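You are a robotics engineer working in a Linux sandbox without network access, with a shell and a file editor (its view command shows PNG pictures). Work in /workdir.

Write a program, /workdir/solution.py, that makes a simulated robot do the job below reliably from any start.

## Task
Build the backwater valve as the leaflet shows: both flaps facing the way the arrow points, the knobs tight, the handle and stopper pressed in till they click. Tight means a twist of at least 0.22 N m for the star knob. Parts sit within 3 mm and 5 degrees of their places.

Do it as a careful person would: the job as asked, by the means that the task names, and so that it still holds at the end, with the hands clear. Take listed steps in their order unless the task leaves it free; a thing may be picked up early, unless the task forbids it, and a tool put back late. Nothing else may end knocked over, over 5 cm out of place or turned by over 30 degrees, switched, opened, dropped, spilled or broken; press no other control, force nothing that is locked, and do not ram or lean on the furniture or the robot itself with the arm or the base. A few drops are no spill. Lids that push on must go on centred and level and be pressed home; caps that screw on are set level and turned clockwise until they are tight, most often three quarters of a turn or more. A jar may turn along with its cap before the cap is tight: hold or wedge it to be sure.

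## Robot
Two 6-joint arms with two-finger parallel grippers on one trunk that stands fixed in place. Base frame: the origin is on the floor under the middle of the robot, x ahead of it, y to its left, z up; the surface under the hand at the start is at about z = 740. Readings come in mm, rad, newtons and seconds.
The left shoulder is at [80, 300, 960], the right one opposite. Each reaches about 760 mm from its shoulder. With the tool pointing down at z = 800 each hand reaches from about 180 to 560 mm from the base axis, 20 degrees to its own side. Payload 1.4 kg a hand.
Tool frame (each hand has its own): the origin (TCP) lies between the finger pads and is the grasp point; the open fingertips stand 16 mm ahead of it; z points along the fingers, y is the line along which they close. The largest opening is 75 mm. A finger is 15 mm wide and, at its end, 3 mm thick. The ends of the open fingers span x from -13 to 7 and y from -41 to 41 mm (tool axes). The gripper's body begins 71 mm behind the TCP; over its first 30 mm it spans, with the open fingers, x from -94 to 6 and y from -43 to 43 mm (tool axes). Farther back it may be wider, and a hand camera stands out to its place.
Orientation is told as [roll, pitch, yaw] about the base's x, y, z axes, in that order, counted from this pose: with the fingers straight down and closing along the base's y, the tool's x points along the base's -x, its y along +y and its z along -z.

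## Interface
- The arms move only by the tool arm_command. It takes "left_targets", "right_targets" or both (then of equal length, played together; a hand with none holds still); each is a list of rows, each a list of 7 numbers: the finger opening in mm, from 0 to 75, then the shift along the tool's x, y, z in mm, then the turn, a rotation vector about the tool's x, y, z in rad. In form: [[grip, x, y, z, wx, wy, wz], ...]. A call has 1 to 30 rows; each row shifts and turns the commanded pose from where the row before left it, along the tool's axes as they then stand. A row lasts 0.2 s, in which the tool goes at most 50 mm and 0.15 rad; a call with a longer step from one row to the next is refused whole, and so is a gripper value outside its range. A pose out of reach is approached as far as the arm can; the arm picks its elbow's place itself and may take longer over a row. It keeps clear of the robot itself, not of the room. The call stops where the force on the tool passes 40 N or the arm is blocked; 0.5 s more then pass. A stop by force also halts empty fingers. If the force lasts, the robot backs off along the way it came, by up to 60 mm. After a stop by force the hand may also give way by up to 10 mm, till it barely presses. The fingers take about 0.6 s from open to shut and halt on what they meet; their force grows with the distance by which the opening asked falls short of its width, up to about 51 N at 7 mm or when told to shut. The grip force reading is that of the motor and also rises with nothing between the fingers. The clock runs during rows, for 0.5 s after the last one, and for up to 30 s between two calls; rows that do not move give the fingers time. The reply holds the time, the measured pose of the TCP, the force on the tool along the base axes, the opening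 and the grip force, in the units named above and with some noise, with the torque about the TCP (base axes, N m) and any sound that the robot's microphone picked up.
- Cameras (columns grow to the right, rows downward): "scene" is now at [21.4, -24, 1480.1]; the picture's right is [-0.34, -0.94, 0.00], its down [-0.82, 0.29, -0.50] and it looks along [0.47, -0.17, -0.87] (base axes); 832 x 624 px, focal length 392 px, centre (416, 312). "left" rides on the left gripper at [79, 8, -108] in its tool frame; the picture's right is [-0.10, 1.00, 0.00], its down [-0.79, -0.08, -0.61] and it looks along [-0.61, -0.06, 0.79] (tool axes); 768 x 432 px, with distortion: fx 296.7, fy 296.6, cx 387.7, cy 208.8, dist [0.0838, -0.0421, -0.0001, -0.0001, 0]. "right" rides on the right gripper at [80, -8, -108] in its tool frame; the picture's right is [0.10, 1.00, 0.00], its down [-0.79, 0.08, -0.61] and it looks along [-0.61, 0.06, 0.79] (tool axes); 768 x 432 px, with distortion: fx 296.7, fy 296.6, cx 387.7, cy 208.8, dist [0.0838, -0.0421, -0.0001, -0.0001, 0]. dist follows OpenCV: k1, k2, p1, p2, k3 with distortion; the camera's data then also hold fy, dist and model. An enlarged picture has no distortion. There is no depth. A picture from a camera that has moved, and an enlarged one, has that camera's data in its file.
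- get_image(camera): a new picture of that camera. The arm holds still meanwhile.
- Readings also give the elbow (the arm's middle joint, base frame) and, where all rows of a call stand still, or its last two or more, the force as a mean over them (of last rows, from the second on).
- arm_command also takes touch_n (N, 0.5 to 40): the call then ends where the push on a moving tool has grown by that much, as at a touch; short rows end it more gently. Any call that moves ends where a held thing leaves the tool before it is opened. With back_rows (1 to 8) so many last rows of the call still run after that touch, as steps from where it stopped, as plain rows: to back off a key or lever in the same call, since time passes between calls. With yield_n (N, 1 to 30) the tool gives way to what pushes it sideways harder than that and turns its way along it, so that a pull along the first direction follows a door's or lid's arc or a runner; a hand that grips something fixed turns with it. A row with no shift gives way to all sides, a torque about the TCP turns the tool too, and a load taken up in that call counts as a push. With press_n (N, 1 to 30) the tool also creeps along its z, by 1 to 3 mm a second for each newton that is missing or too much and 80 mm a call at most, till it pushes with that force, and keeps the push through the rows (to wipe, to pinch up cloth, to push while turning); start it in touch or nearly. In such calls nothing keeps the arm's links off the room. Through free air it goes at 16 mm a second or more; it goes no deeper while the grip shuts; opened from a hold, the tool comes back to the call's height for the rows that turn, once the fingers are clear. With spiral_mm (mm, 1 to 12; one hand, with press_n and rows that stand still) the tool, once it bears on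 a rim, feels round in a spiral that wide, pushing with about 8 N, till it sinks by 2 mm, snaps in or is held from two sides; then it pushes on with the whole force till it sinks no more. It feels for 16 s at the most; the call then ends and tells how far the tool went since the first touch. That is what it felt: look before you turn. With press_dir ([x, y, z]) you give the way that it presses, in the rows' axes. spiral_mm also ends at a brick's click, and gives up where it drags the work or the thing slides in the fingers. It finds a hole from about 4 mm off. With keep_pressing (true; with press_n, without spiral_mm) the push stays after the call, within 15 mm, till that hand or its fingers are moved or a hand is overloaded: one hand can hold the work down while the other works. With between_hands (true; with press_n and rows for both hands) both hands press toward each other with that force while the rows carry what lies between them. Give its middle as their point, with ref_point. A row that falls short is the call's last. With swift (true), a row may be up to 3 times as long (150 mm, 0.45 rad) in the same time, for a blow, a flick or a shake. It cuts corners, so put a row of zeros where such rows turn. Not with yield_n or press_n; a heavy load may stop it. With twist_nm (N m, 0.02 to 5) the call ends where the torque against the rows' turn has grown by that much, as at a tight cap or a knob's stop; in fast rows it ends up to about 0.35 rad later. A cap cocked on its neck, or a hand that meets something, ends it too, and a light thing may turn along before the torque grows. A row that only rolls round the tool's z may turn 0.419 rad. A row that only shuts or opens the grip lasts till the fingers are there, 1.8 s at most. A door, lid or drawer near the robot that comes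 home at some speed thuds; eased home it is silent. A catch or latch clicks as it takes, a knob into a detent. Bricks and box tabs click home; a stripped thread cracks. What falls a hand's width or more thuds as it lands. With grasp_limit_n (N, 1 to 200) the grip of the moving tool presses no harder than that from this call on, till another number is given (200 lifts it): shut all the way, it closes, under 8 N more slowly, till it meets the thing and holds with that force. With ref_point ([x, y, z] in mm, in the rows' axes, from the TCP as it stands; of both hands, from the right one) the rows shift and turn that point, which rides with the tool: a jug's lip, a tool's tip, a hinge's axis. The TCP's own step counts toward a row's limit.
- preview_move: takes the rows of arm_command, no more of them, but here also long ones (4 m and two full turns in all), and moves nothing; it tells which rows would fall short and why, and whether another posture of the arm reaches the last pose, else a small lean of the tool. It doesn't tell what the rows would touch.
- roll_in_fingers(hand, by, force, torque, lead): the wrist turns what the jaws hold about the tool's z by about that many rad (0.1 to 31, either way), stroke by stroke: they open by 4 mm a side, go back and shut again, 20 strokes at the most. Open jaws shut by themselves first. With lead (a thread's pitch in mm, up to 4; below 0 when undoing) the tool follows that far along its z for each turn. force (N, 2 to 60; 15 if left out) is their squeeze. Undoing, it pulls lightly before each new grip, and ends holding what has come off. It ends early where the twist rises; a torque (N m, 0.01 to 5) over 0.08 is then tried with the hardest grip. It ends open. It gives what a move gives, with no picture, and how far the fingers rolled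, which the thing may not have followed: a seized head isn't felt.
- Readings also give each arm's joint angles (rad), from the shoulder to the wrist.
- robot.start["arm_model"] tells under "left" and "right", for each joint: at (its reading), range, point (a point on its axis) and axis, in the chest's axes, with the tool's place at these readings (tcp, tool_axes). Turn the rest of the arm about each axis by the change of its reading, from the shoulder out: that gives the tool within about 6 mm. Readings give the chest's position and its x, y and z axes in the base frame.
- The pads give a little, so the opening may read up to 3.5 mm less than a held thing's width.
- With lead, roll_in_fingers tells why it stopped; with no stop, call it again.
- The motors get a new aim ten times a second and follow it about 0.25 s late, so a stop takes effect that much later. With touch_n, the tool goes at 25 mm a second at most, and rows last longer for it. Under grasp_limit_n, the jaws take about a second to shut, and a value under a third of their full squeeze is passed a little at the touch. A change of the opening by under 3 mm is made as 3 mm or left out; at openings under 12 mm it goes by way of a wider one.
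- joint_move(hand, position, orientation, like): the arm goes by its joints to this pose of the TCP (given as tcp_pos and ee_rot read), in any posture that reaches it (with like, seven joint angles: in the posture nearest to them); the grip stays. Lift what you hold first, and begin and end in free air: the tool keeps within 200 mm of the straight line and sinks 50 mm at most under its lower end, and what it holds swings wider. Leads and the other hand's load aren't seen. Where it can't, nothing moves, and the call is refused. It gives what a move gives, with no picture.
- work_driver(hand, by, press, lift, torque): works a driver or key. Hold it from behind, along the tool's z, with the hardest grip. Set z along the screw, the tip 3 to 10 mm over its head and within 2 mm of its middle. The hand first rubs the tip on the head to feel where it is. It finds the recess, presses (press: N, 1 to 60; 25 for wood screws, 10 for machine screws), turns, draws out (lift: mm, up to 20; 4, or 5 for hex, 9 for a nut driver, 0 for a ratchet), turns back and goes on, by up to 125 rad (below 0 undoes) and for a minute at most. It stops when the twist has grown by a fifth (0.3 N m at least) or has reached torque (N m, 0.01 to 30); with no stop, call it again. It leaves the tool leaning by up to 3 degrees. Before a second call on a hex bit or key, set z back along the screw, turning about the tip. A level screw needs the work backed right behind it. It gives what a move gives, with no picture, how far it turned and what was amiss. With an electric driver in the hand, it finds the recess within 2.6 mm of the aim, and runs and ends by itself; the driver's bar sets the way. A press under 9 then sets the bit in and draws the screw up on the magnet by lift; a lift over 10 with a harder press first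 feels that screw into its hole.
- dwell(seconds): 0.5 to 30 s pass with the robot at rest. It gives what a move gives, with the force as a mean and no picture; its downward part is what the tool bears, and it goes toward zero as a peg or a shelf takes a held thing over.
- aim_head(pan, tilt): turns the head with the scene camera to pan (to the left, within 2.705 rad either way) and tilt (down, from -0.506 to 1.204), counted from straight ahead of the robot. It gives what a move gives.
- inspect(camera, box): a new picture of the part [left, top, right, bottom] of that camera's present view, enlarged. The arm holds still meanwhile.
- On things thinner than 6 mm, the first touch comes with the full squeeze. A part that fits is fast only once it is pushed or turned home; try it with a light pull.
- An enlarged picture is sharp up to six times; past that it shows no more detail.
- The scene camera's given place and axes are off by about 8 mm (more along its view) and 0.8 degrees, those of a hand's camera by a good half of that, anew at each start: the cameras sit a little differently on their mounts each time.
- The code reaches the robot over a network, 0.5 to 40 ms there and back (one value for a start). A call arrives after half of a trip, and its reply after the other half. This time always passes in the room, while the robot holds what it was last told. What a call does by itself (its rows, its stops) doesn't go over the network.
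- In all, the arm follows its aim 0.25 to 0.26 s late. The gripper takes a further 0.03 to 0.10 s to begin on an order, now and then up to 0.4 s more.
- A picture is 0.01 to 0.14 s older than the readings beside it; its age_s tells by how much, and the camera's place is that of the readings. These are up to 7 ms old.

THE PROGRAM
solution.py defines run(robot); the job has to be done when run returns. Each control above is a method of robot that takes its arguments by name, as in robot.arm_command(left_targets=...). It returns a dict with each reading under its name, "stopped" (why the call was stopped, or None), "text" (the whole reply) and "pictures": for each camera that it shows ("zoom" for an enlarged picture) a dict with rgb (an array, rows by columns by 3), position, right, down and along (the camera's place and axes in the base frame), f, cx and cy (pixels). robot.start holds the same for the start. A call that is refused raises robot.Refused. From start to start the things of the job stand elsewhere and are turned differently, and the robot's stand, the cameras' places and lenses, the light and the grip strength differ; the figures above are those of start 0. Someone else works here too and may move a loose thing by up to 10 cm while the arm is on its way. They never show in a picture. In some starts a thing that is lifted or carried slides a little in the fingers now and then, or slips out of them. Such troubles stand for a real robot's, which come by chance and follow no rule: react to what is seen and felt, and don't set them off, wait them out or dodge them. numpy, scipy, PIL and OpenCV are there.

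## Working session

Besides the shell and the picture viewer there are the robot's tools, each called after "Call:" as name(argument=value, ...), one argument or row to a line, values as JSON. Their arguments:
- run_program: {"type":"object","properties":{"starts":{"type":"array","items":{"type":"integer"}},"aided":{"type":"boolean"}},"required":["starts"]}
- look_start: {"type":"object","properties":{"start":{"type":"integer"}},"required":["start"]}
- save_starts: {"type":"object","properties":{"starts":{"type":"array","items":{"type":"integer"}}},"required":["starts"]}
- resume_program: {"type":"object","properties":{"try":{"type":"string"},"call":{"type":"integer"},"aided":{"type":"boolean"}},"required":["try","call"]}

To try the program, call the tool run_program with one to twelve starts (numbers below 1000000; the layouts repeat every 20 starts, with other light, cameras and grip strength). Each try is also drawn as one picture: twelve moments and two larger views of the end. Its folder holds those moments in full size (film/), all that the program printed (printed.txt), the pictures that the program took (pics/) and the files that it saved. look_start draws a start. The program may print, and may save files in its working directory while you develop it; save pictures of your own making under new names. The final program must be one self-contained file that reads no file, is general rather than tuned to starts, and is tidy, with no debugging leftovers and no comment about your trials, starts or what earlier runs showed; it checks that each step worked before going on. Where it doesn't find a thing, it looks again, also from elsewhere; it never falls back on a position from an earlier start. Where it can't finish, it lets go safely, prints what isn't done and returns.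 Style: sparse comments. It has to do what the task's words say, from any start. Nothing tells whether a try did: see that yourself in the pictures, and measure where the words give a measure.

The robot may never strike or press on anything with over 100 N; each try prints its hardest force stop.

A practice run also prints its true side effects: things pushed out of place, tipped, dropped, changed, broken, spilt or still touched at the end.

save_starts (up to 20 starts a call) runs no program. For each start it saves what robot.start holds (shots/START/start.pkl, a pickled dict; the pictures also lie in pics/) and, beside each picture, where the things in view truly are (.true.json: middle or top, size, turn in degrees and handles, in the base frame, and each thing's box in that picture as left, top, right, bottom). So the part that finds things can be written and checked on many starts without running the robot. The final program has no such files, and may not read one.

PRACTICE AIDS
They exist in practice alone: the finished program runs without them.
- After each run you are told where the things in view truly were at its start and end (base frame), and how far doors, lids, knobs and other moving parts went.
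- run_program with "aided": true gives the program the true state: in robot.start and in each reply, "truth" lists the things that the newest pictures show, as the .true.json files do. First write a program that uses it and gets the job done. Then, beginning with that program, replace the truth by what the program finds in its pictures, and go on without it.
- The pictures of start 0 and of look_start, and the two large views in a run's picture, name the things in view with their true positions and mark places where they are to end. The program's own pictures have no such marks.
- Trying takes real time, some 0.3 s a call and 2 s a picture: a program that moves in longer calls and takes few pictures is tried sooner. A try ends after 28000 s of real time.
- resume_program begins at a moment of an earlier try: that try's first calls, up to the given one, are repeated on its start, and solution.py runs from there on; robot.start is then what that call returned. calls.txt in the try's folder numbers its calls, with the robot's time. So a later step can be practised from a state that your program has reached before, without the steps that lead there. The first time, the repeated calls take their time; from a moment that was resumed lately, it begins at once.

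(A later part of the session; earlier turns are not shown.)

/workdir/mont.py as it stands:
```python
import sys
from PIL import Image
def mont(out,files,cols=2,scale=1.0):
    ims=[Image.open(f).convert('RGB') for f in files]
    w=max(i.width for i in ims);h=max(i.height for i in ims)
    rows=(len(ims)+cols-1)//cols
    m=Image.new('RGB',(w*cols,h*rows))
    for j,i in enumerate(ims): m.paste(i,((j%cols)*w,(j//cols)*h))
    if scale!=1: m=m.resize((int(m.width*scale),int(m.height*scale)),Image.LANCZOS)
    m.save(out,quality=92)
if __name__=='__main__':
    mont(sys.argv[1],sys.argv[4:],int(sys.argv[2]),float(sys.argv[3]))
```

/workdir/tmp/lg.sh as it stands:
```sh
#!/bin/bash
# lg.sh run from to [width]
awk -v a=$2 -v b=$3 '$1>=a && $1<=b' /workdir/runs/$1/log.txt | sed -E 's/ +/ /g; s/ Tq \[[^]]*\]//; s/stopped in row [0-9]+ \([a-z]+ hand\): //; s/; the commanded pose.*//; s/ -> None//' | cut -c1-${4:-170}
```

```bash
cd /workdir && cat src/parts.py src/dev.py
```

```text
# ---------------------------------------------------------------- the parts

TABLE, FLANGE = 740.0, 890.0
STUDS = [(-97.0, 77.0), (97.0, 77.0), (-97.0, -77.0), (97.0, -77.0)]
STUD_TOP, FLOOR, SLOTS = 20.0, -132.0, (-45.0, 25.0)
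TEST, LOCK, BOSS_TOP, BAR = -64.0, 58.0, 20.0, -3.0
FIFTH, LOBE_AT, LOBE = 2 * math.pi / 5, 14.15, 5.5
ALONG_X = pose(R=ry(math.pi / 2))


def frame_boxes(shape, inner, outer, z0, z1):
    (a, b), (c, d) = inner, outer
    for box in ((-c, c, b, d), (-c, c, -d, -b), (-c, -a, -d, d), (a, c, -d, d)):
        shape.box(*box, z0, z1, False)
    return shape


def flow_marks():
    """What tells the body's ends apart: the arrow on each side and the slots."""
    s = Shape()
    arrow = ((-40, -92), (-40, -105), (12, -105), (12, -115), (43, -98.5), (12, -82), (12, -92))
    for side in (-1, 1):
        s.path([(x, side * 68.2, z) for x, z in arrow], closed=True)
        for slot, x in itertools.product(SLOTS, (-8.2, -3.3, 3.3, 8.2)):
            s.path([(slot + x, side * 55, FLOOR), (slot + x, side * 55, -20)])
    return frame_boxes(frame_boxes(s, (80, 63), (112, 92), -7.5, 0), (80, 63), (85, 68), -140, -1)


def body_shape():
    """Origin in the middle of the flange's top, x along the flow."""
    s = frame_boxes(frame_boxes(Shape(), (80, 63), (112, 92), -7.5, 0), (80, 63), (85, 68), -140, -1)
    rim = rectangle(-111.85, 111.85, -91.85, 91.85)
    s.loop(rim, 0).loop(rim, -7.4).loop(rectangle(-80, 80, -63, 63), 0)
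    s.box(-149, 149, -79, 79, -150, -140, False).loop(rectangle(-149, 149, -79, 79), -149.5)
    for x, y in STUDS:
        s.drum(x, y, 3.9, 0, 18.5, rings=()).ring(x, y, 3, 19.6)
    for x, y in rectangle(-85.2, 85.2, -68, 68):
        s.path([(x, y, -140), (x, y, -8)])
    return s.drum(76, 0, 55, 85, 165, ALONG_X, (1,)).drum(76, 0, 64, -165, -85, ALONG_X, (), False)


def lid_shape():
    s = Shape().box(-111.8, 111.8, -91.8, 91.8, 0.3, 8).box(BAR - 6.6, BAR + 6.6, -43.8, 43.8, 8, 35)
    for x, y in STUDS:
        s.ring(x, y, 4.75, 8)
    s.drum(TEST, 0, 17.7, 8, BOSS_TOP - 0.4).ring(TEST, 0, 12.1, BOSS_TOP - 0.4)
    return s.drum(LOCK, 0, 11.6, 8, BOSS_TOP - 0.4).ring(LOCK, 0, 5.7, BOSS_TOP - 0.4)


def lid_marks():
    """What tells the lid's ends apart."""
    s = lid_shape()
    s.lines = [(a, b) for a, b in s.lines if a[2] > 19 and b[2] > 19 and a[2] < 21]
    return s


def gasket_shape():
    s = frame_boxes(Shape(), (82, 64), (110, 90), 0, 3)
    for z in (0, 3):
        s.loop(rectangle(-110, 110, -90, 90), z).loop(rectangle(-82, 82, -64, 64), z)
    for x, y in STUDS:
        s.ring(x, y, 4.55, 3)
    return s


def gate_shape():
    """Origin in the middle of the lower edge, x to the flap's side."""
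    plate = [(0, -59.2), (0, 59.2), (-3, 62.2), (-116.7, 62.2), (-116.7, -62.2), (-3, -62.2)]
    s = Shape().loop(plate, -3, ALONG_X).loop(plate, 3, ALONG_X).solid(plate, -3, 3, ALONG_X).ring(-56, 0, 44, -3, ALONG_X)
    s.box(-6.3, 6.3, -21.7, 21.7, 111.4, 130.3).box(3, 11.5, -15.8, 15.8, 99.6, 108.9, False)
    s.loop(rectangle(-108.9, -99.6, -15.8, 15.8), 11.5, ALONG_X)
    return s.drum(-58, 0, 48.5, 3, 6.6, ALONG_X, (1,), False).drum(-58, 0, 19.8, 6.6, 9.6, ALONG_X, (1,), False)


def gate_marks():
    """What tells a gate's faces apart."""
    s = gate_shape()
    s.lines = [(a, b) for a, b in s.lines if max(abs(a[1]), abs(b[1])) < 55 and max(a[2], b[2]) < 110]
    return s


def knob_shape():
    """A lobe lies along x."""
    a = np.arange(60) * math.pi / 30
    star = (16.8 + 2.45 * np.cos(5 * a))[:, None] * np.c_[np.cos(a), np.sin(a)]
    s = Shape().loop(star * 1.005, 25.1).loop(star * 0.99, 12.35).drum(0, 0, 8.85, 0, 12.35, rings=(0,))
    for k in range(5):
        s.solid(np.r_[[(0, 0)], star[np.arange(-6, 7, 2) + 12 * k] * 0.98], 12.5, 24.9)
        s.drum(LOBE_AT, 0, LOBE, 13.4, 24.1, pose(R=rz(k * FIFTH)), ())
    return s


def handle_shape():
    """Origin at the end of the shaft, the bar along x."""
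    s = Shape().drum(0, 0, 4, 0, 1.5, rings=(), sides=False).drum(0, 0, 5.5, 1.5, 31, rings=(0,)).drum(0, 0, 11, 31, 39, rings=(0,))
    return s.rounded((-27.6, -8, 39), (27.6, 8, 57.6), 3.6)


def stopper_shape():
    s = Shape().drum(0, 0, 11.9, 0, 11.5, rings=(0,)).drum(0, 0, 17.5, 11.5, 14.1)
    return s.drum(0, 0, 12.9, 14.1, 30.5, rings=(1,)).ring(0, 0, 11.4, 32)


def rack_shape():
    s = Shape().box(-60, 60, -70, 70, 0, 10)
    for x, dx, y in itertools.product((-35, 35), (-9, 9), (-61.5, 61.5)):
        s.box(x + dx - 5, x + dx + 5, y - 8.5, y + 8.5, 10, 45, False)
    return s


def leaflet_shape():
    board = [(-210, -96, 0), (210, -96, 0), (210, 38, 265), (-210, 38, 265)]
    return Shape().path(board, closed=True).hull(board + [(-210, 97, 0), (210, 97, 0)])


BODY, LID, GASKET, GATE, KNOB = body_shape(), lid_shape(), gasket_shape(), gate_shape(), knob_shape()
HANDLE, STOPPER, RACK, LEAFLET = handle_shape(), stopper_shape(), rack_shape(), leaflet_shape()
BLOCK = Shape().box(-35, 35, -35, 35, 0, 34).ring(0, 0, 7, 34)
REST = Shape().box(-65, -55, -88, 88, 0, 16, False).box(55, 65, -88, 88, 0, 16, False).box(-55, 55, -10, 10, 0, 16, False)

# A rest is a way of lying on the bench, with the turn after which it looks the same; marks tell like ends apart.
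Sort = collections.namedtuple("Sort", "shape colour area support rests marks", defaults=[None])


def rest(shape, period, R=np.eye(3), level=TABLE):
    middle, lowest = R @ sum(shape.bounds) / 2, (np.concatenate(shape.corners) @ R[2]).min()
    return pose((-middle[0], -middle[1], level - lowest), R), rad(period)


def tipped(shape, *tilts):
    return [rest(shape, 360, ry(-rad(tilt))) for tilt in tilts]


GATE_SORT = Sort(GATE, "other", 14000, 0.5, [rest(GATE, 360, ry(rad(2)), TABLE + 10)] + tipped(GATE, 88, -93), gate_marks())
KNOB_SORT = Sort(KNOB, "dark", 1100, 0.58, [rest(KNOB, 72), rest(KNOB, 72, rx(math.pi))] + tipped(KNOB, 56, 90))
BODY_SORT = Sort(BODY, "orange", 60000, 0.55, [(pose((0, 0, FLANGE)), 2 * math.pi)], flow_marks())
GATES, KNOBS = ["steel gate", "black gate"], [f"knob {k + 1}" for k in range(4)]
SORTS = {
    "leaflet": Sort(LEAFLET, "white", 90000, 0.45, [rest(LEAFLET, 140)]),
    "lid": Sort(LID, "orange", 36000, 0.55, [rest(LID, 360)], lid_marks()),
    "gasket": Sort(GASKET, "dark", 17000, 0.55, [rest(GASKET, 180, level=TABLE + 16), rest(GASKET, 180)]),
    **dict.fromkeys(GATES, GATE_SORT),
    **dict.fromkeys(KNOBS, KNOB_SORT),
    "handle": Sort(HANDLE, "red", 1200, 0.52, [rest(HANDLE, 360, rx(rad(98))), rest(HANDLE, 180), rest(HANDLE, 180, rx(math.pi))]),
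    "stopper": Sort(STOPPER, "yellow", 1000, 0.55, [rest(STOPPER, 0), rest(STOPPER, 0, rx(math.pi))] + tipped(STOPPER, 63, 106)),
    "block": Sort(BLOCK, "other", 500, 0.62, [rest(BLOCK, 90)]),
}


# ================================================================ DEV ONLY
import pickle, os, sys, time, traceback, resource
np.set_printoptions(precision=2, suppress=True, linewidth=220)
DEV = dict(calls=0, depth=0, t0=time.time(), cpu=time.process_time(), sim=0, cell=None, truth={}, text='', file=None, pics=0)
def log(*a):
    if DEV['file'] is None: DEV['file'] = open('log.txt', 'a')
    print(f"{DEV['calls']:4d} {DEV['sim']:5.0f}s", '  ' * DEV['depth'] + ' '.join(str(x) for x in a), file=DEV['file'], flush=True)
def fmt(x): return np.r_[x[:3], np.degrees(x[3:])]
def name_of(o): return next((n for n, v in globals().items() if v is o), 'shape')
def local(T):
    c = DEV['cell']
    return T if c is None or c.body is None else inv(c.body.T) @ T
def brief(o):
    if isinstance(o, (Thing, Camera)): return o.name
    if isinstance(o, np.ndarray) and o.shape == (4, 4):
        T = local(o); return f"<{T[0,3]:.1f},{T[1,3]:.1f},{T[2,3]:.1f} y{deg(yaw_of(T)):.0f} t{deg(tilt_of(T)):.0f}>"
    if isinstance(o, np.ndarray): return str(o.round(2)) if o.size < 8 else '[..]'
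    if type(o).__name__ == 'Grip': return f"w{o.width:.0f}({np.round(apply(o.T,(0,0,14))).astype(int).tolist()} {deg(math.acos(max(-1, min(1, -o.T[2,2])))):.0f})".replace(', ', ',')
    if type(o).__name__ == 'Sort': return name_of(o.shape)
    if isinstance(o, Fit): return f"fit{o.support:.2f}/{o.count}"
    if isinstance(o, (float, np.floating)): return f'{o:.2f}'
    if isinstance(o, (list, tuple)): return '(' + ' '.join(map(brief, o[:8])) + ')'
    if isinstance(o, (str, int, bool, np.bool_, np.integer)) or o is None: return str(o)[:90]
    return '.'
def overlay(name, view, items, sp=4):
    im = view.rgb.copy()
    for k, (s, T) in enumerate(items):
        if s.lines:
            for u, v in view.edges_of(s, T, sp)[1]: im[int(round(v)), int(round(u))] = [(0, 255, 0), (0, 255, 255), (255, 0, 255)][k % 3]
    cv2.imwrite(f"{name}.jpg", im[..., ::-1], [cv2.IMWRITE_JPEG_QUALITY, 90])
class Pk(pickle.Pickler):
    def persistent_id(s, o):
        if o is s.robot: return 'robot'
        if isinstance(o, (Shape, type)) or type(o).__name__ == 'Sort':
            for n, v in globals().items():
                if v is o: return n
class Un(pickle.Unpickler):
    def persistent_load(s, n): return s.robot if n == 'robot' else globals()[n]
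def dump(path, o):
    with open(path, 'wb') as f:
        p = Pk(f); p.robot = DEV['cell'].robot; p.dump(o)
def checkpoint(tag):
    keep, DEV['cell'].before = DEV['cell'].before, None; dump(f"state_{DEV['calls']}.pkl", DEV['cell']); DEV['cell'].before = keep; log(f"=== CHECKPOINT {tag} real {time.time() - DEV['t0']:.0f}s cpu {time.process_time() - DEV['cpu']:.0f}s pics {DEV['pics']} rss {resource.getrusage(resource.RUSAGE_SELF).ru_maxrss // 1024} MB")
def restore(robot, path):
    u = Un(open(path, 'rb')); u.robot = robot; DEV['cell'] = u.load(); DEV['calls'] = int(path.split('_')[-1][:-4])
    return DEV['cell']
def noted(path):
    u = Un(open(path, 'rb')); u.robot = None; d = u.load(); v = d['view']; rgb = cv2.imdecode(v.rgb, 1)
    d['view'] = View(dict(rgb=rgb, f=v.f, cx=v.c[0] + .5, cy=v.c[1] + .5), v.T); d['view'].blocks = v.blocks; d['view'].free = d['view'].free & (rgb.max(2) > 0)
    return d
def note(tag, view, shape, fit, **kw):
    overlay(f"o{DEV['calls']:04d}_{tag}", view, [(shape, fit.T)])
    v = copy.copy(view); v.tone = v.free = None; v.maps = {}; v.rgb = cv2.imencode('.png', view.rgb)[1]
    dump(f"n{DEV['calls']:04d}_{tag}.pkl", dict(view=v, shape=shape, fit=fit, **kw))
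def traced(cls, name, after=None, quiet=False):
    if cls is None or not hasattr(cls, name): return
    inner = getattr(cls, name)
    def outer(self, *a, **kw):
        head = f"{getattr(self, 'name', '')[:1].upper()} {name} {' '.join(map(brief, a))} {' '.join(k + '=' + brief(v) for k, v in kw.items())}".strip()
        if not quiet: log(head)
        DEV['depth'] += 1; t = time.process_time()
        try: r = inner(self, *a, **kw)
        except Trouble as e:
            log('TROUBLE in', name, ':', e); raise
        finally: DEV['depth'] -= 1
        t = time.process_time() - t
        if quiet or r is not None or after: log(head if quiet else '`' + name, '->', brief(r), after(self, r, *a) if after else '', f'cpu {t:.1f}' if t > 1.5 else '')
        return r
    setattr(cls, name, outer)
def status(arm, *_):
    return f"| at {apply(local(arm.place()), (0, 0, 0)).round(1)} lag {(arm.read[:3, 3] - arm.aim[:3, 3]).round(1)} open {arm.opening} F {arm.force.round(0)} Tq {arm.torque}"
_call = Cell.call
def dev_call(self, tool, **kw):
    DEV['calls'] += 1; DEV['cell'] = self; DEV['pics'] += tool in ('inspect', 'get_image')
    robot = self.robot
    class Spy:
        Refused = robot.Refused
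        def __getattr__(s, n):
            def f(**k):
                r = getattr(robot, n)(**k); DEV['sim'] = r.get('time_s', DEV['sim']); DEV['text'] = r['text']
                t = r.get('truth') or []
                if t: DEV['truth'] = t.get('things', []) if isinstance(t, dict) else t
                if r.get('stopped'): log('   STOPPED', r['stopped'][:200])
                for line in r['text'].split('\n'):
                    if any(w in line.lower() for w in ('heard', 'out of reach', 'fell short', 'left the')): log('   TEXT', line[:200])
                return r
            return f
    self.robot = Spy()
    try: return _call(self, tool, **kw)
    finally: self.robot = robot
Cell.call = dev_call
_find_edges = find_edges
def find_edges(shape, T, views, loose, centre=None, *a, **kw):
    fit = _find_edges(shape, T, views, loose, centre, *a, **kw)
    tag = sys._getframe(1).f_code.co_name
    if DEV['cell'] is not None and tag not in ('tumble', '<listcomp>') or DEV['cell'] is not None and sys._getframe(2).f_code.co_name != 'tumble' and tag != 'tumble':
        log(f"~ {tag} {name_of(shape)} sup {fit.support:.2f} n {fit.count} moved", fmt(twist_between(T, fit.T, fit.centre)).round(1))
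        note(tag + '_' + name_of(shape), views[0], shape, fit, prior=T, loose=loose)
    return fit
_round = right_way_round
def right_way_round(sort, fit, view):
    f = _round(sort, fit, view)
    log(f"~ way {name_of(sort.shape)} sup {f.support:.2f} n {f.count} share", np.round(view.share(sort.shape, f.T, view.colour(sort.colour)), 2), brief(f.T))
    note('way_' + name_of(sort.shape), view, sort.shape, f)
    return f
def true_check(c):
    for t in c.things.values():
        if t.name in SORTS: log('  thing', t.name, brief(t.T), t.middle().round(1), f'yaw {deg(yaw_of(t.T)):.1f}', getattr(t, 'tone', ''))
    log('  body', c.body.T[:3, 3].round(1), f'{deg(yaw_of(c.body.T)):.2f}')
for n in ('travel', 'glide', 'settle', 'fingers'): traced(Arm, n, status, True)
for n in ('guesses',): traced(Bench, n, None, True)
for n in ('confirm', 'rummage', 'scan', 'uncover', 'peer', 'search', 'stow', 'find_body', 'review'): traced(Bench, n)
traced(Bench, 'calibrate', lambda c, r, arm: f"errors {np.degrees(arm.errors[:6]).round(1)} {arm.errors[18:21].round(1)} n {len(arm.sightings)}")
traced(Bench, 'survey', lambda c, r: (true_check(c), checkpoint('survey')) and '')
for n in ('grab', 'take', 'lay', 'hand_over', 'line_up', 'put', 'leave', 'clear_off', 'post_watcher', 'locate', 'examine', 'screw', 'press', 'work_in', 'lower', 'start_thread', 'set_down', 'hold_in_place', 'recover', 'give_up', 'fetch', 'look_on_lid', 'fit_strokes', 'check_swing', 'move_aside', 'drag', 'pressing_pose'): traced(globals().get('Job'), n)
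traced(globals().get('Job'), 'spot', None, True)
def true_at(c, thing):
    """Truth against the believed middle, corrected by the survey's offset (aided runs only)."""
    key = {'steel gate': 'steel flap', 'black gate': 'black flap', 'lid': 'valve lid', 'gasket': 'lid gasket', 'stopper': 'stopper', 'handle': 'handle'}.get(thing.name, 'star knob')
    ts = [t for t in DEV['truth'] if key in t['name']]
    if not ts: return ''
    t = min(ts, key=lambda t: math.dist(t['centre'], thing.middle()))
    return f"true {t['centre']} y{t['yaw']} t{t.get('tilt')}"
traced(globals().get('Job'), 'gauge', lambda c, r, arm, lead, w: f"{brief(arm.held.T)} lead {apply(local(arm.held.T), lead).round(1).tolist()} {true_at(c, arm.held)}")
traced(globals().get('Job'), 'clasp', lambda c, r, arm, *a: status(arm), True)
if 'Job' in globals():
    _solve = Planner.solve
    def solve(self, **kw):
        t = time.process_time()
        try: plan = _solve(self, **kw)
        except Trouble:
            log('NO PLAN', self.thing.name, brief(self.thing.T), 'pick', np.isfinite(self.rest[0]).sum(), 'put', np.isfinite(self.put.min(0)).sum()); raise
        log(f'PLAN {self.thing.name} {self.total:.1f} cpu {time.process_time() - t:.1f}:', ' '.join(brief(s) if s[0] != 'put' else 'put ' + brief(s[1][2 % len(s[1])]) for s in plan)); return plan
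    Planner.solve = solve
    _persist = Job.persist
    def persist(self, step, *a, **kw):
        if a: log('=== STEP', a[0])
        r = _persist(self, step, *a, **kw)
        if a:
            self.done.append(a[0]); checkpoint(a[0] + ' done'); self.done.pop()
        return r
    Job.persist = persist
    _send = Arm.send
    def send(self, aims, **kw):
        r = _send(self, aims, **kw)
        if 'twist_nm' in kw or sys._getframe(1).f_code.co_name in ('press', 'work_in', 'drag'): log('send', {k: v for k, v in kw.items() if k != 'press_dir'}, status(self))
        return r
    Arm.send = send
    _run = run
    def run(robot):
        try: _run(robot)
        except Exception: log(traceback.format_exc()); print(traceback.format_exc()[-600:]); checkpoint('crash')
        print('calls', DEV['calls'], 'pics', DEV['pics'], 'real', round(time.time() - DEV['t0']), 'rss', resource.getrusage(resource.RUSAGE_SELF).ru_maxrss // 1024)
    def resume(robot, path, skip=()):
        global Job
        job = restore(robot, path); job.clicked = set(job.clicked); [setattr(t, 'missed', []) for t in job.things.values()]; [setattr(a, 'askew', False) for a in job.arms]; job.done += list(skip)
        try:
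            for name, step, *arguments in job.steps():
                if name not in job.done:
                    job.before = job.head.look(); job.persist(step, name, *arguments); job.done.append(name)
            print('built')
        except Trouble as why: print('Stopped', why); job.give_up()
        except Exception: log(traceback.format_exc()); print(traceback.format_exc()[-600:]); checkpoint('crash')
def pack(view):
    v = copy.copy(view); v.tone = v.free = None; v.maps = {}; v.rgb = cv2.imencode('.png', view.rgb)[1]; return v
def unpack(v):
    rgb = cv2.imdecode(v.rgb, 1); w = View(dict(rgb=rgb, f=v.f, cx=v.c[0] + .5, cy=v.c[1] + .5), v.T); w.blocks = v.blocks; w.free = w.free & (rgb.max(2) > 0); return w
```

```bash
cd /workdir && ls runs | tail -12; tmp/lg.sh 034_start15 735 800 210
```

```text
032_start48
032_start51
032_start53
032_start56
032_start57
033_start5
034_start1
034_start12
034_start15
034_start2
034_start4
034_start9
 735 1444s R travel <-439.1,-180.7,1.1 y-78 t87> | at [-436.8 -180.7 0.1] lag [-1.7 -1.6 -0.9] open 22.4 F [ 1. 0. -0.] 
 736 1444s ~ regard STOPPER sup 0.60 n 157 moved [ 0.9 1.9 1.3 -0.8 0.3 0.3]
 736 1444s ~ regard STOPPER sup 0.63 n 158 moved [-0.4 0.2 -1.2 9.4 -3.6 -2.5]
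 737 1446s L fingers 44 | at [-529.3 -843.3 195.2] lag [-0.3 0.3 0.1] open 44.4 F [-0. 0. -1.] 
 738 1452s L travel <-487.2,-259.6,32.5 y-9 t115> | at [-484. -259.4 31.3] lag [-2.1 -2.4 -1.1] open 44.4 F [ 1. -0. -1.] 
 739 1452s ~ spot STOPPER sup 0.64 n 152 moved [ 1.6 -8.8 -6.3 -0.6 0.3 0.7]
 739 1452s spot left stopper (5 5 5 0.02 0.02 0.02) -> <-440.9,-177.9,-5.8 y110 t89> 
 740 1454s L glide <-478.1,-229.3,17.7 y-9 t115> 60 touch_n=14 | at [-475. -230.3 15.5] lag [-2.9 -1.6 -2.1] open 44.4 F [0. 0. 0.] 
 742 1456s L settle <-478.1,-229.3,17.7 y-9 t115> 1.20 -> 0.66 | at [-478.7 -229.1 17.7] lag [0.3 0.1 0. ] open 44.4 F [-1. 0. 1.] 
 743 1456s ~ spot STOPPER sup 0.67 n 194 moved [ 2.2 2.3 -0. -0.7 0.3 -0.8]
 743 1456s spot left stopper (5 5 5 0.02 0.02 0.02) -> <-448.9,-185.7,0.6 y109 t89> 
 744 1458s L glide <-471.6,-207.7,7.1 y-9 t115> 25 touch_n=14 | at [-470.6 -207.8 6.7] lag [-0.8 -0.7 -0.3] open 44.4 F [-2. 0. 0.] 
 744 1458s L settle <-471.6,-207.7,7.1 y-9 t115> 1.20 -> 1.15 | at [-470.6 -207.8 6.7] lag [-0.4 -0.3 -0.2] open 44.4 F [-2. 0. 0.] 
 745 1459s L fingers 0 | at [-471. -207.5 7.1] lag [ 0.1 -0.2 0.2] open 24.8 F [-1. 0. 1.] 
 745 1459s clasp left stopper w26([0,0,24] 52) | at [-471. -207.5 7.1] lag [ 0.1 -0.2 0.2] open 24.8 F [-1. 0. 1.] 
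 746 1460s R fingers 43.30 | at [-436.7 -181.7 0. ] lag [-2.5 -1. -1. ] open 43.5 F [1. 1. 1.] 
 747 1462s R glide <-382.0,-157.1,-3.0 y-76 t87> | at [-380.9 -157.5 -5.5] lag [-1.2 -0.5 -2.5] open 43.5 F [0. 1. 0.] 
 749 1471s R travel [-1.2 -0.3 1.7 1.2 0. 0. ] | at [245. -71.6 201.7] lag [ 3.3 -2. 3.1] open 43.5 F [ 1. -0. 0.] 
 750 1471s ~ regard STOPPER sup 0.74 n 188 moved [-2.1 -2. 0.4 -0.7 0.3 -1.3]
 750 1471s ~ regard STOPPER sup 0.74 n 187 moved [-2.2 -2. 0.4 -0.8 0.3 -1.3]
 750 1471s PLAN stopper 2.0 cpu 0.9: (lay <-470.4,-167.7,-150.0 y27 t0>) (take right w26([0,0,24] 45)) put <-64.5,-0.7,13.5 y0 t0>
 750 1471s lay left <-470.4,-167.7,-150.0 y27 t0>
 752 1481s L travel <-463.5,-175.1,-80.4 y-48 t126> | at [-462.3 -174.2 -79.3] lag [-0.1 -1.5 1.1] open 24.8 F [-0. 0. -1.] 
 753 1481s ~ regard STOPPER sup 0.74 n 187 moved [-1.2 0.3 -2.4 0. -1.5 0. ]
 753 1481s ~ regard STOPPER sup 0.75 n 186 moved [-1.2 0.3 -2.4 0. -1.6 0. ]
 754 1483s L glide <-463.8,-174.7,-107.3 y-48 t129> 40 touch_n=14 | at [-463.4 -175.4 -106.1] lag [-0.8 0.2 1.3] open 24.8 F [-2. 2. 2.] 
 755 1485s L glide <-463.8,-174.7,-118.3 y-48 t129> 12 touch_n=6 | at [-464.5 -173.4 -114.5] lag [ 1.4 -0.5 3.9] open 24.8 F [-2. 2. 1.] 
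 756 1486s L fingers 35.30 | at [-465. -173.5 -115.9] lag [ 1.7 -0. 2.5] open 34.9 F [-1. 0. 1.] 
 757 1487s L glide <-450.6,-189.8,-70.9 y-48 t128> | at [-449. -190.7 -72.2] lag [-1.8 -0.4 -1.3] open 34.9 F [ 2. 0. -1.] 
 758 1487s ~ spot STOPPER sup 0.73 n 217 moved [ 2.1 -3.1 0.8 0.2 -0.7 -0.8]
 758 1487s spot left stopper (8 8 2.50 0.01 0.01 0.10) -> <-470.0,-163.9,-149.2 y26 t1> 
 758 1487s PLAN stopper 0.0 cpu 0.0: (take right w26([0,0,24] 45)) put <-64.5,-0.7,13.5 y0 t0>
 758 1487s take stopper right w26([0,0,24] 45)
 758 1487s grab stopper right w26([0,0,24] 45)
 759 1494s L travel [ 1.2 -0.3 1.7 1.2 0. 0. ] | at [-525.4 -843.8 193.4] lag [-3.5 -2.1 -1.7] open 34.9 F [ 0. 0. -0.] 
 760 1495s R fingers 44 | at [245.1 -72. 201.5] lag [ 3. -1.8 2.9] open 43.5 F [ 0. -0. -0.] 
 761 1501s R travel <-442.0,-182.5,-60.1 y-34 t134> | at [-439.8 -183.1 -61.8] lag [-2. -1.2 -1.6] open 43.5 F [-0. -2. 0.] 
 762 1501s ~ spot STOPPER sup 0.77 n 225 moved [ 0.1 4.8 -0.5 0.6 -0.7 -1.2]
 762 1501s spot right stopper (8 8 2.50 0.01 0.01 0.10) -> <-473.6,-167.3,-149.7 y25 t2> 
 763 1504s R glide <-456.5,-178.6,-93.1 y-35 t134> 60 touch_n=14 | at [-454.3 -180.6 -94.4] lag [-3. -0.2 -1.3] open 43.5 F [-2. -1. -0.] 
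 765 1506s R settle <-456.5,-178.6,-93.1 y-35 t134> 1.20 -> 1.20 | at [-455.9 -179. -94.9] lag [-0.4 -0.1 -0.9] open 43.5 F [ 1. 0. -0.] 
 766 1506s ~ spot STOPPER sup 0.74 n 224 moved [ 0.8 0.1 0.8 0.1 0.1 -0.4]
 766 1506s spot right stopper (8 8 2.50 0.01 0.01 0.10) -> <-474.2,-166.8,-148.9 y25 t2> 
 767 1508s R glide <-465.3,-172.7,-115.3 y-36 t134> 25 touch_n=14 | at [-464.7 -172.3 -115.9] lag [-0.1 -0.7 -0.6] open 43.5 F [-1. -1. 0.] 
 767 1508s R settle <-465.3,-172.7,-115.3 y-36 t134> 1.20 -> 0.79 | at [-464.7 -172.3 -115.9] lag [-0.1 -0.3 -0.3] open 43.5 F [-1. -1. 0.] 
 768 1509s R fingers 0 | at [-465.3 -172. -114.6] lag [ 0.6 -0.1 1. ] open 24.8 F [0. 0. 1.] 
 768 1509s clasp right stopper w26([0,0,24] 45) | at [-465.3 -172. -114.6] lag [ 0.6 -0.1 1. ] open 24.8 F [0. 0. 1.] 
 768 1509s `grab -> True 
 769 1510s R glide <-465.3,-172.0,-79.6 y-36 t133> 50 | at [-466.2 -171.9 -81.5] lag [ 0.6 0.6 -2. ] open 24.8 F [ 2. 2. -1.] 
 769 1510s R settle <-465.3,-172.0,-79.6 y-36 t133> 4 tries=2 -> 1.32 | at [-466.2 -171.9 -81.5] lag [ 0.3 0.3 -1. ] open 24.8 F [ 2. 2. -1.] 
 770 1510s ~ regard STOPPER sup 0.72 n 179 moved [-0.3 0.1 0.2 0.2 0.5 0. ]
 770 1510s ~ regard STOPPER sup 0.72 n 179 moved [-0.3 0.1 0.2 0.2 0.5 0. ]
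 770 1510s PLAN stopper 0.0 cpu 0.0: put <-64.5,-0.7,13.5 y0 t0>
 771 1518s R travel <-59.8,-8.6,77.3 y-59 t134> | at [-62.2 -6.9 78.8] lag [2.9 0.5 1.5] open 24.8 F [ 1. -0. -1.] 
 771 1518s post_watcher right (<-64.5,-0.7,43.0 y0 t0> <-64.5,-0.7,27.0 y0 t0> <-64.5,-0.7,13.5 y0 t0>) [[ 0. 0. 0.]
 773 1528s L travel [-0.88 0.76 1.14 0.04 0.48 0.8 ] 40 | at [-185. -88.4 122.8] lag [-1.5 -0.1 3.9] open 34.9 F [ 1. -0. 0.] 
 773 1528s `post_watcher -> left cpu 1.6
 773 1528s gauge right [[ 0. 0. 0.]
 774 1528s ~ regard STOPPER sup 0.72 n 139 moved [-0.1 0.1 0.2 0.2 0.4 0. ]
 774 1528s ~ regard STOPPER sup 0.72 n 140 moved [-0.2 0.2 0.2 0.2 0.4 0. ]
 774 1528s ~ set_by_valve shape sup 0.58 n 177 moved [-0.1 -3. 1. 0.2 -0.2 -0.4]
 775 1528s ~ set_by_valve shape sup 0.65 n 595 moved [ 0.3 -1.4 3.6 -0.2 -0. -0.8]
 775 1528s ~ gauge STOPPER sup 0.71 n 108 moved [-4.2 1.1 1.6 0.3 0.8 0.4]
 775 1528s `gauge <-66.7,-5.2,45.3 y2 t1> lead [[-66.7, -5.2, 45.3], [-66.9, -5.0, 57.3]] true [419.0, -383.0, 950.0] y-53.0 t1 
 775 1528s line_up right <-64.5,-0.7,27.0 y0 t0> [[ 0. 0. 0.]
 776 1530s R glide <-61.6,-6.0,60.4 y-60 t134> 40 | at [-62.4 -4.9 63.9] lag [ 1.3 -0.2 3.5] open 24.8 F [ 1. -0. 0.] 
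 777 1531s R settle <-61.6,-6.0,60.4 y-60 t134> 1.00 [[19.97 0.03 27.42]
 777 1531s gauge right [[ 0. 0. 0.]
 778 1531s ~ regard STOPPER sup 0.70 n 137 moved [ 2.7 -0.6 -0.6 -0.3 -0.7 -0. ]
 778 1531s ~ regard STOPPER sup 0.71 n 136 moved [ 2.9 -0.7 -0.7 -0.3 -0.5 -0. ]
 778 1531s ~ set_by_valve shape sup 0.65 n 164 moved [-0.3 1.3 0. -0.1 -0. 0.1]
 779 1531s ~ set_by_valve shape sup 0.54 n 688 moved [-0. -0.1 -0.2 0. 0. 0. ]
 779 1531s ~ gauge STOPPER sup 0.76 n 108 moved [-3.4 0.3 0.7 -0. 0.7 -0.2]
 779 1531s `gauge <-62.7,0.0,25.5 y-0 t1> lead [[-62.7, 0.0, 25.5], [-62.8, 0.0, 37.5]] true [420.0, -388.0, 931.0] y-54.0 t0 
 780 1532s R glide <-62.1,-5.5,60.5 y-60 t134> 40 | at [-60.9 -5.3 60. ] lag [-0.7 -0.9 -0.5] open 24.8 F [0. 0. 0.] 
 781 1533s R settle <-62.1,-5.5,60.5 y-60 t134> 1.00 [[20.34 -0.45 27.07]
 781 1533s gauge right [[ 0. 0. 0.]
 782 1533s ~ regard STOPPER sup 0.70 n 137 moved [ 2.9 -0.7 -0.6 -0.1 -0.5 -0. ]
 782 1533s ~ regard STOPPER sup 0.71 n 136 moved [ 3.2 -0.7 -0.7 -0. -0.3 -0. ]
 782 1533s ~ set_by_valve shape sup 0.63 n 167 moved [ 0.1 0.8 0.2 -0. -0.2 0.1]
 783 1533s ~ set_by_valve shape sup 0.54 n 689 moved [-0.1 -0.1 -0.2 0. 0. 0. ]
 783 1533s ~ gauge STOPPER sup 0.76 n 106 moved [-3.2 0.4 0.7 -0. 0.6 -0.2]
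 783 1533s `gauge <-64.4,-0.6,26.7 y0 t0> lead [[-64.4, -0.6, 26.7], [-64.4, -0.6, 38.7]] true [421.0, -387.0, 932.0] y-54.0 t0 
 784 1535s R glide <-62.1,-5.4,60.5 y-60 t134> 40 | at [-62. -5.2 60.1] lag [ 0.1 -0.2 -0.4] open 24.8 F [ 0. -0. 0.] 
 784 1535s R settle <-62.1,-5.4,60.5 y-60 t134> 1.00 [[20.46 -0.36 26.98]
 784 1535s gauge right [[ 0. 0. 0.]
 785 1535s ~ regard STOPPER sup 0.70 n 136 moved [ 3.1 -0.7 -0.6 -0.1 -0.6 -0. ]
 785 1535s ~ regard STOPPER sup 0.69 n 136 moved [ 3.3 -0.8 -0.6 -0.1 -0.7 -0. ]
 785 1535s ~ set_by_valve shape sup 0.64 n 166 moved [ 0. -0.2 0. 0. -0. -0.1]
 786 1535s ~ set_by_valve shape sup 0.61 n 688 moved [-0. -0.1 -0.1 -0. 0. -0. ]
 786 1535s ~ gauge STOPPER sup 0.77 n 106 moved [-3.1 0.5 0.8 0.2 0.5 -0.1]
 786 1535s `gauge <-64.8,-0.8,26.8 y0 t0> lead [[-64.8, -0.8, 26.8], [-64.7, -0.7, 38.8]] true [421.0, -387.0, 932.0] y-54.0 t0 
 786 1535s R settle <-61.9,-5.6,60.5 y-60 t134> 0.60 [[20.22 -0.12 27.2 ]
 786 1535s lower right <-64.5,-0.7,13.5 y0 t0> 4.60
 787 1536s R glide <-61.9,-5.6,54.3 y-60 t134> 20 touch_n=14 | at [-61.6 -5.5 55.7] lag [-0.1 -0.2 1.4] open 24.8 F [0. 0. 0.] 
 788 1538s STOPPED the force on the tool changed by as much as was asked
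 788 1538s R glide <-61.9,-5.6,47.0 y-60 t134> 20 touch_n=14 -> the force on the tool changed by as much as was asked; the | at [-60.9 -5.1 53.8] lag [-0.3 -1. -0. ] open 24.8 F [-1. 1. -0.] 
 788 1538s work_in right <-64.5,-0.7,13.5 y0 t0> 2.50
 789 1538s STOPPED the force on the tool passed its limit at 120 N (the readings are from after the stop)
 790 1539s R glide <-61.9,-5.6,47.0 y-60 t134> 20 touch_n=14 | at [-62. -7.5 46.1] lag [-1.3 1.4 -0.8] open 35.5 F [ 0. -1. -3.] 
 790 1539s `lower -> True 
 790 1539s gauge right [[ 0. 0. 0.]
 791 1539s ~ regard STOPPER sup 0.39 n 140 moved [ 1.9 -0.2 -0.9 1. 3.2 -0. ]
 791 1539s ~ regard STOPPER sup 0.41 n 131 moved [ 6.2 -1.2 -2.4 1.1 3.2 -0.1]
 791 1539s TROUBLE in gauge : the stopper does not sit right in the fingers
 791 1539s TROUBLE in put : the stopper does not sit right in the fingers
 791 1539s recover
 791 1539s clear_off left
 793 1548s L travel [ 1.2 -0.3 1.7 1.2 0. 0. ] | at [-530.5 -843.1 195.8] lag [0.7 1. 0.7] open 34.9 F [ 0. -1. 0.] 
 793 1548s clear_off right
 794 1550s R glide <-62.0,-7.5,71.0 y-60 t134> 40 | at [-62.9 -7.3 69.9] lag [ 0.8 0.5 -1.2] open 35.4 F [ 0. 0. -5.] 
 795 1551s R glide <-62.9,-7.3,94.9 y-60 t134> 40 | at [-63.3 -8.4 93.5] lag [-0.5 1. -1.4] open 35.4 F [-0. 0. -4.] 
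 795 1551s set_down right
 797 1566s R travel <339.7,-0.3,-83.8 y143 t145> | at [334.4 15.6 -79.4] lag [14.8 -7.6 4.2] open 33.2 F [1. 0. 0.] 
 798 1569s R glide <339.7,-0.3,-117.8 y143 t145> 15 touch_n=6 | at [ 335.2 17.1 -112.2] lag [15.3 -9.2 5.3] open 33.2 F [-0. 0. -0.] 
 799 1570s R fingers 50.30 | at [ 335.3 17.3 -112.3] lag [15.4 -9.4 5.2] open 50.2 F [-0. -1. 1.] 
 800 1571s R glide <323.6,25.4,-64.4 y142 t147> | at [324.1 24. -66.7] lag [-1.3 0.7 -2.3] open 50.2 F [ 0. -1. -1.] 
```

```bash
cd /workdir && ls runs/034_start15 | grep -v -E '^[no][0-9]' ; ls runs/034_start15 | grep -E '^o07(8[3-9]|9[0-2])'; grep -n -E '^ *(78[6-9]|79[01])\b' runs/034_start15/calls.txt | cut -c1-900; awk '$1>=788 && $1<=789' runs/034_start15/log.txt | cut -c1-500
```

```text
calls.txt
drop_131.pkl
drop_180.pkl
drop_377.pkl
drop_408.pkl
drop_677.pkl
drop_708.pkl
film
film.png
log.txt
pics
printed.txt
solution.py
state_112.pkl
state_259.pkl
state_308.pkl
state_358.pkl
state_69.pkl
o0783_gauge_STOPPER.jpg
o0783_set_by_valve_shape.jpg
o0785_regard_STOPPER.jpg
o0785_set_by_valve_shape.jpg
o0786_gauge_STOPPER.jpg
o0786_set_by_valve_shape.jpg
o0791_regard_STOPPER.jpg
786:786 1535.0 s inspect
787:787 1536.3 s arm_command
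788:788 1537.5 s arm_command
789:789 1538.2 s arm_command
790:790 1539.3 s arm_command
791:791 1539.3 s inspect
 788  1538s          STOPPED stopped in row 3 (right hand): the force on the tool changed by as much as was asked; the commanded pose now lies on the row's line, as far along as the tool got
 788  1538s     R glide <-61.9,-5.6,47.0 y-60 t134> 20 touch_n=14 -> stopped in row 3 (right hand): the force on the tool changed by as much as was asked; the  | at [-60.9  -5.1  53.8] lag [-0.3 -1.  -0. ] open 24.8 F [-1.  1. -0.] Tq [-0.02 -0.03 -0.01] 
 788  1538s     work_in right <-64.5,-0.7,13.5 y0 t0> 2.50
 789  1538s          STOPPED stopped in row 1 (right hand): the force on the tool passed its limit at 120 N (the readings are from after the stop); the commanded pose is now the measured one
```

```bash
cd /workdir && python3 mont.py tmp/a.jpg 2 1.0 runs/034_start15/o0785_regard_STOPPER.jpg runs/034_start15/o0786_gauge_STOPPER.jpg runs/034_start15/o0791_regard_STOPPER.jpg runs/034_start15/o0786_set_by_valve_shape.jpg; cat runs/034_start15/printed.txt | tail -20
```

```text
steel gate ok0; black gate ok2; gasket ok0; lid ok0; handle FAILED after 2 (s not sit in its place); stopper FAILED after 2 (topper was not gripped)
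```

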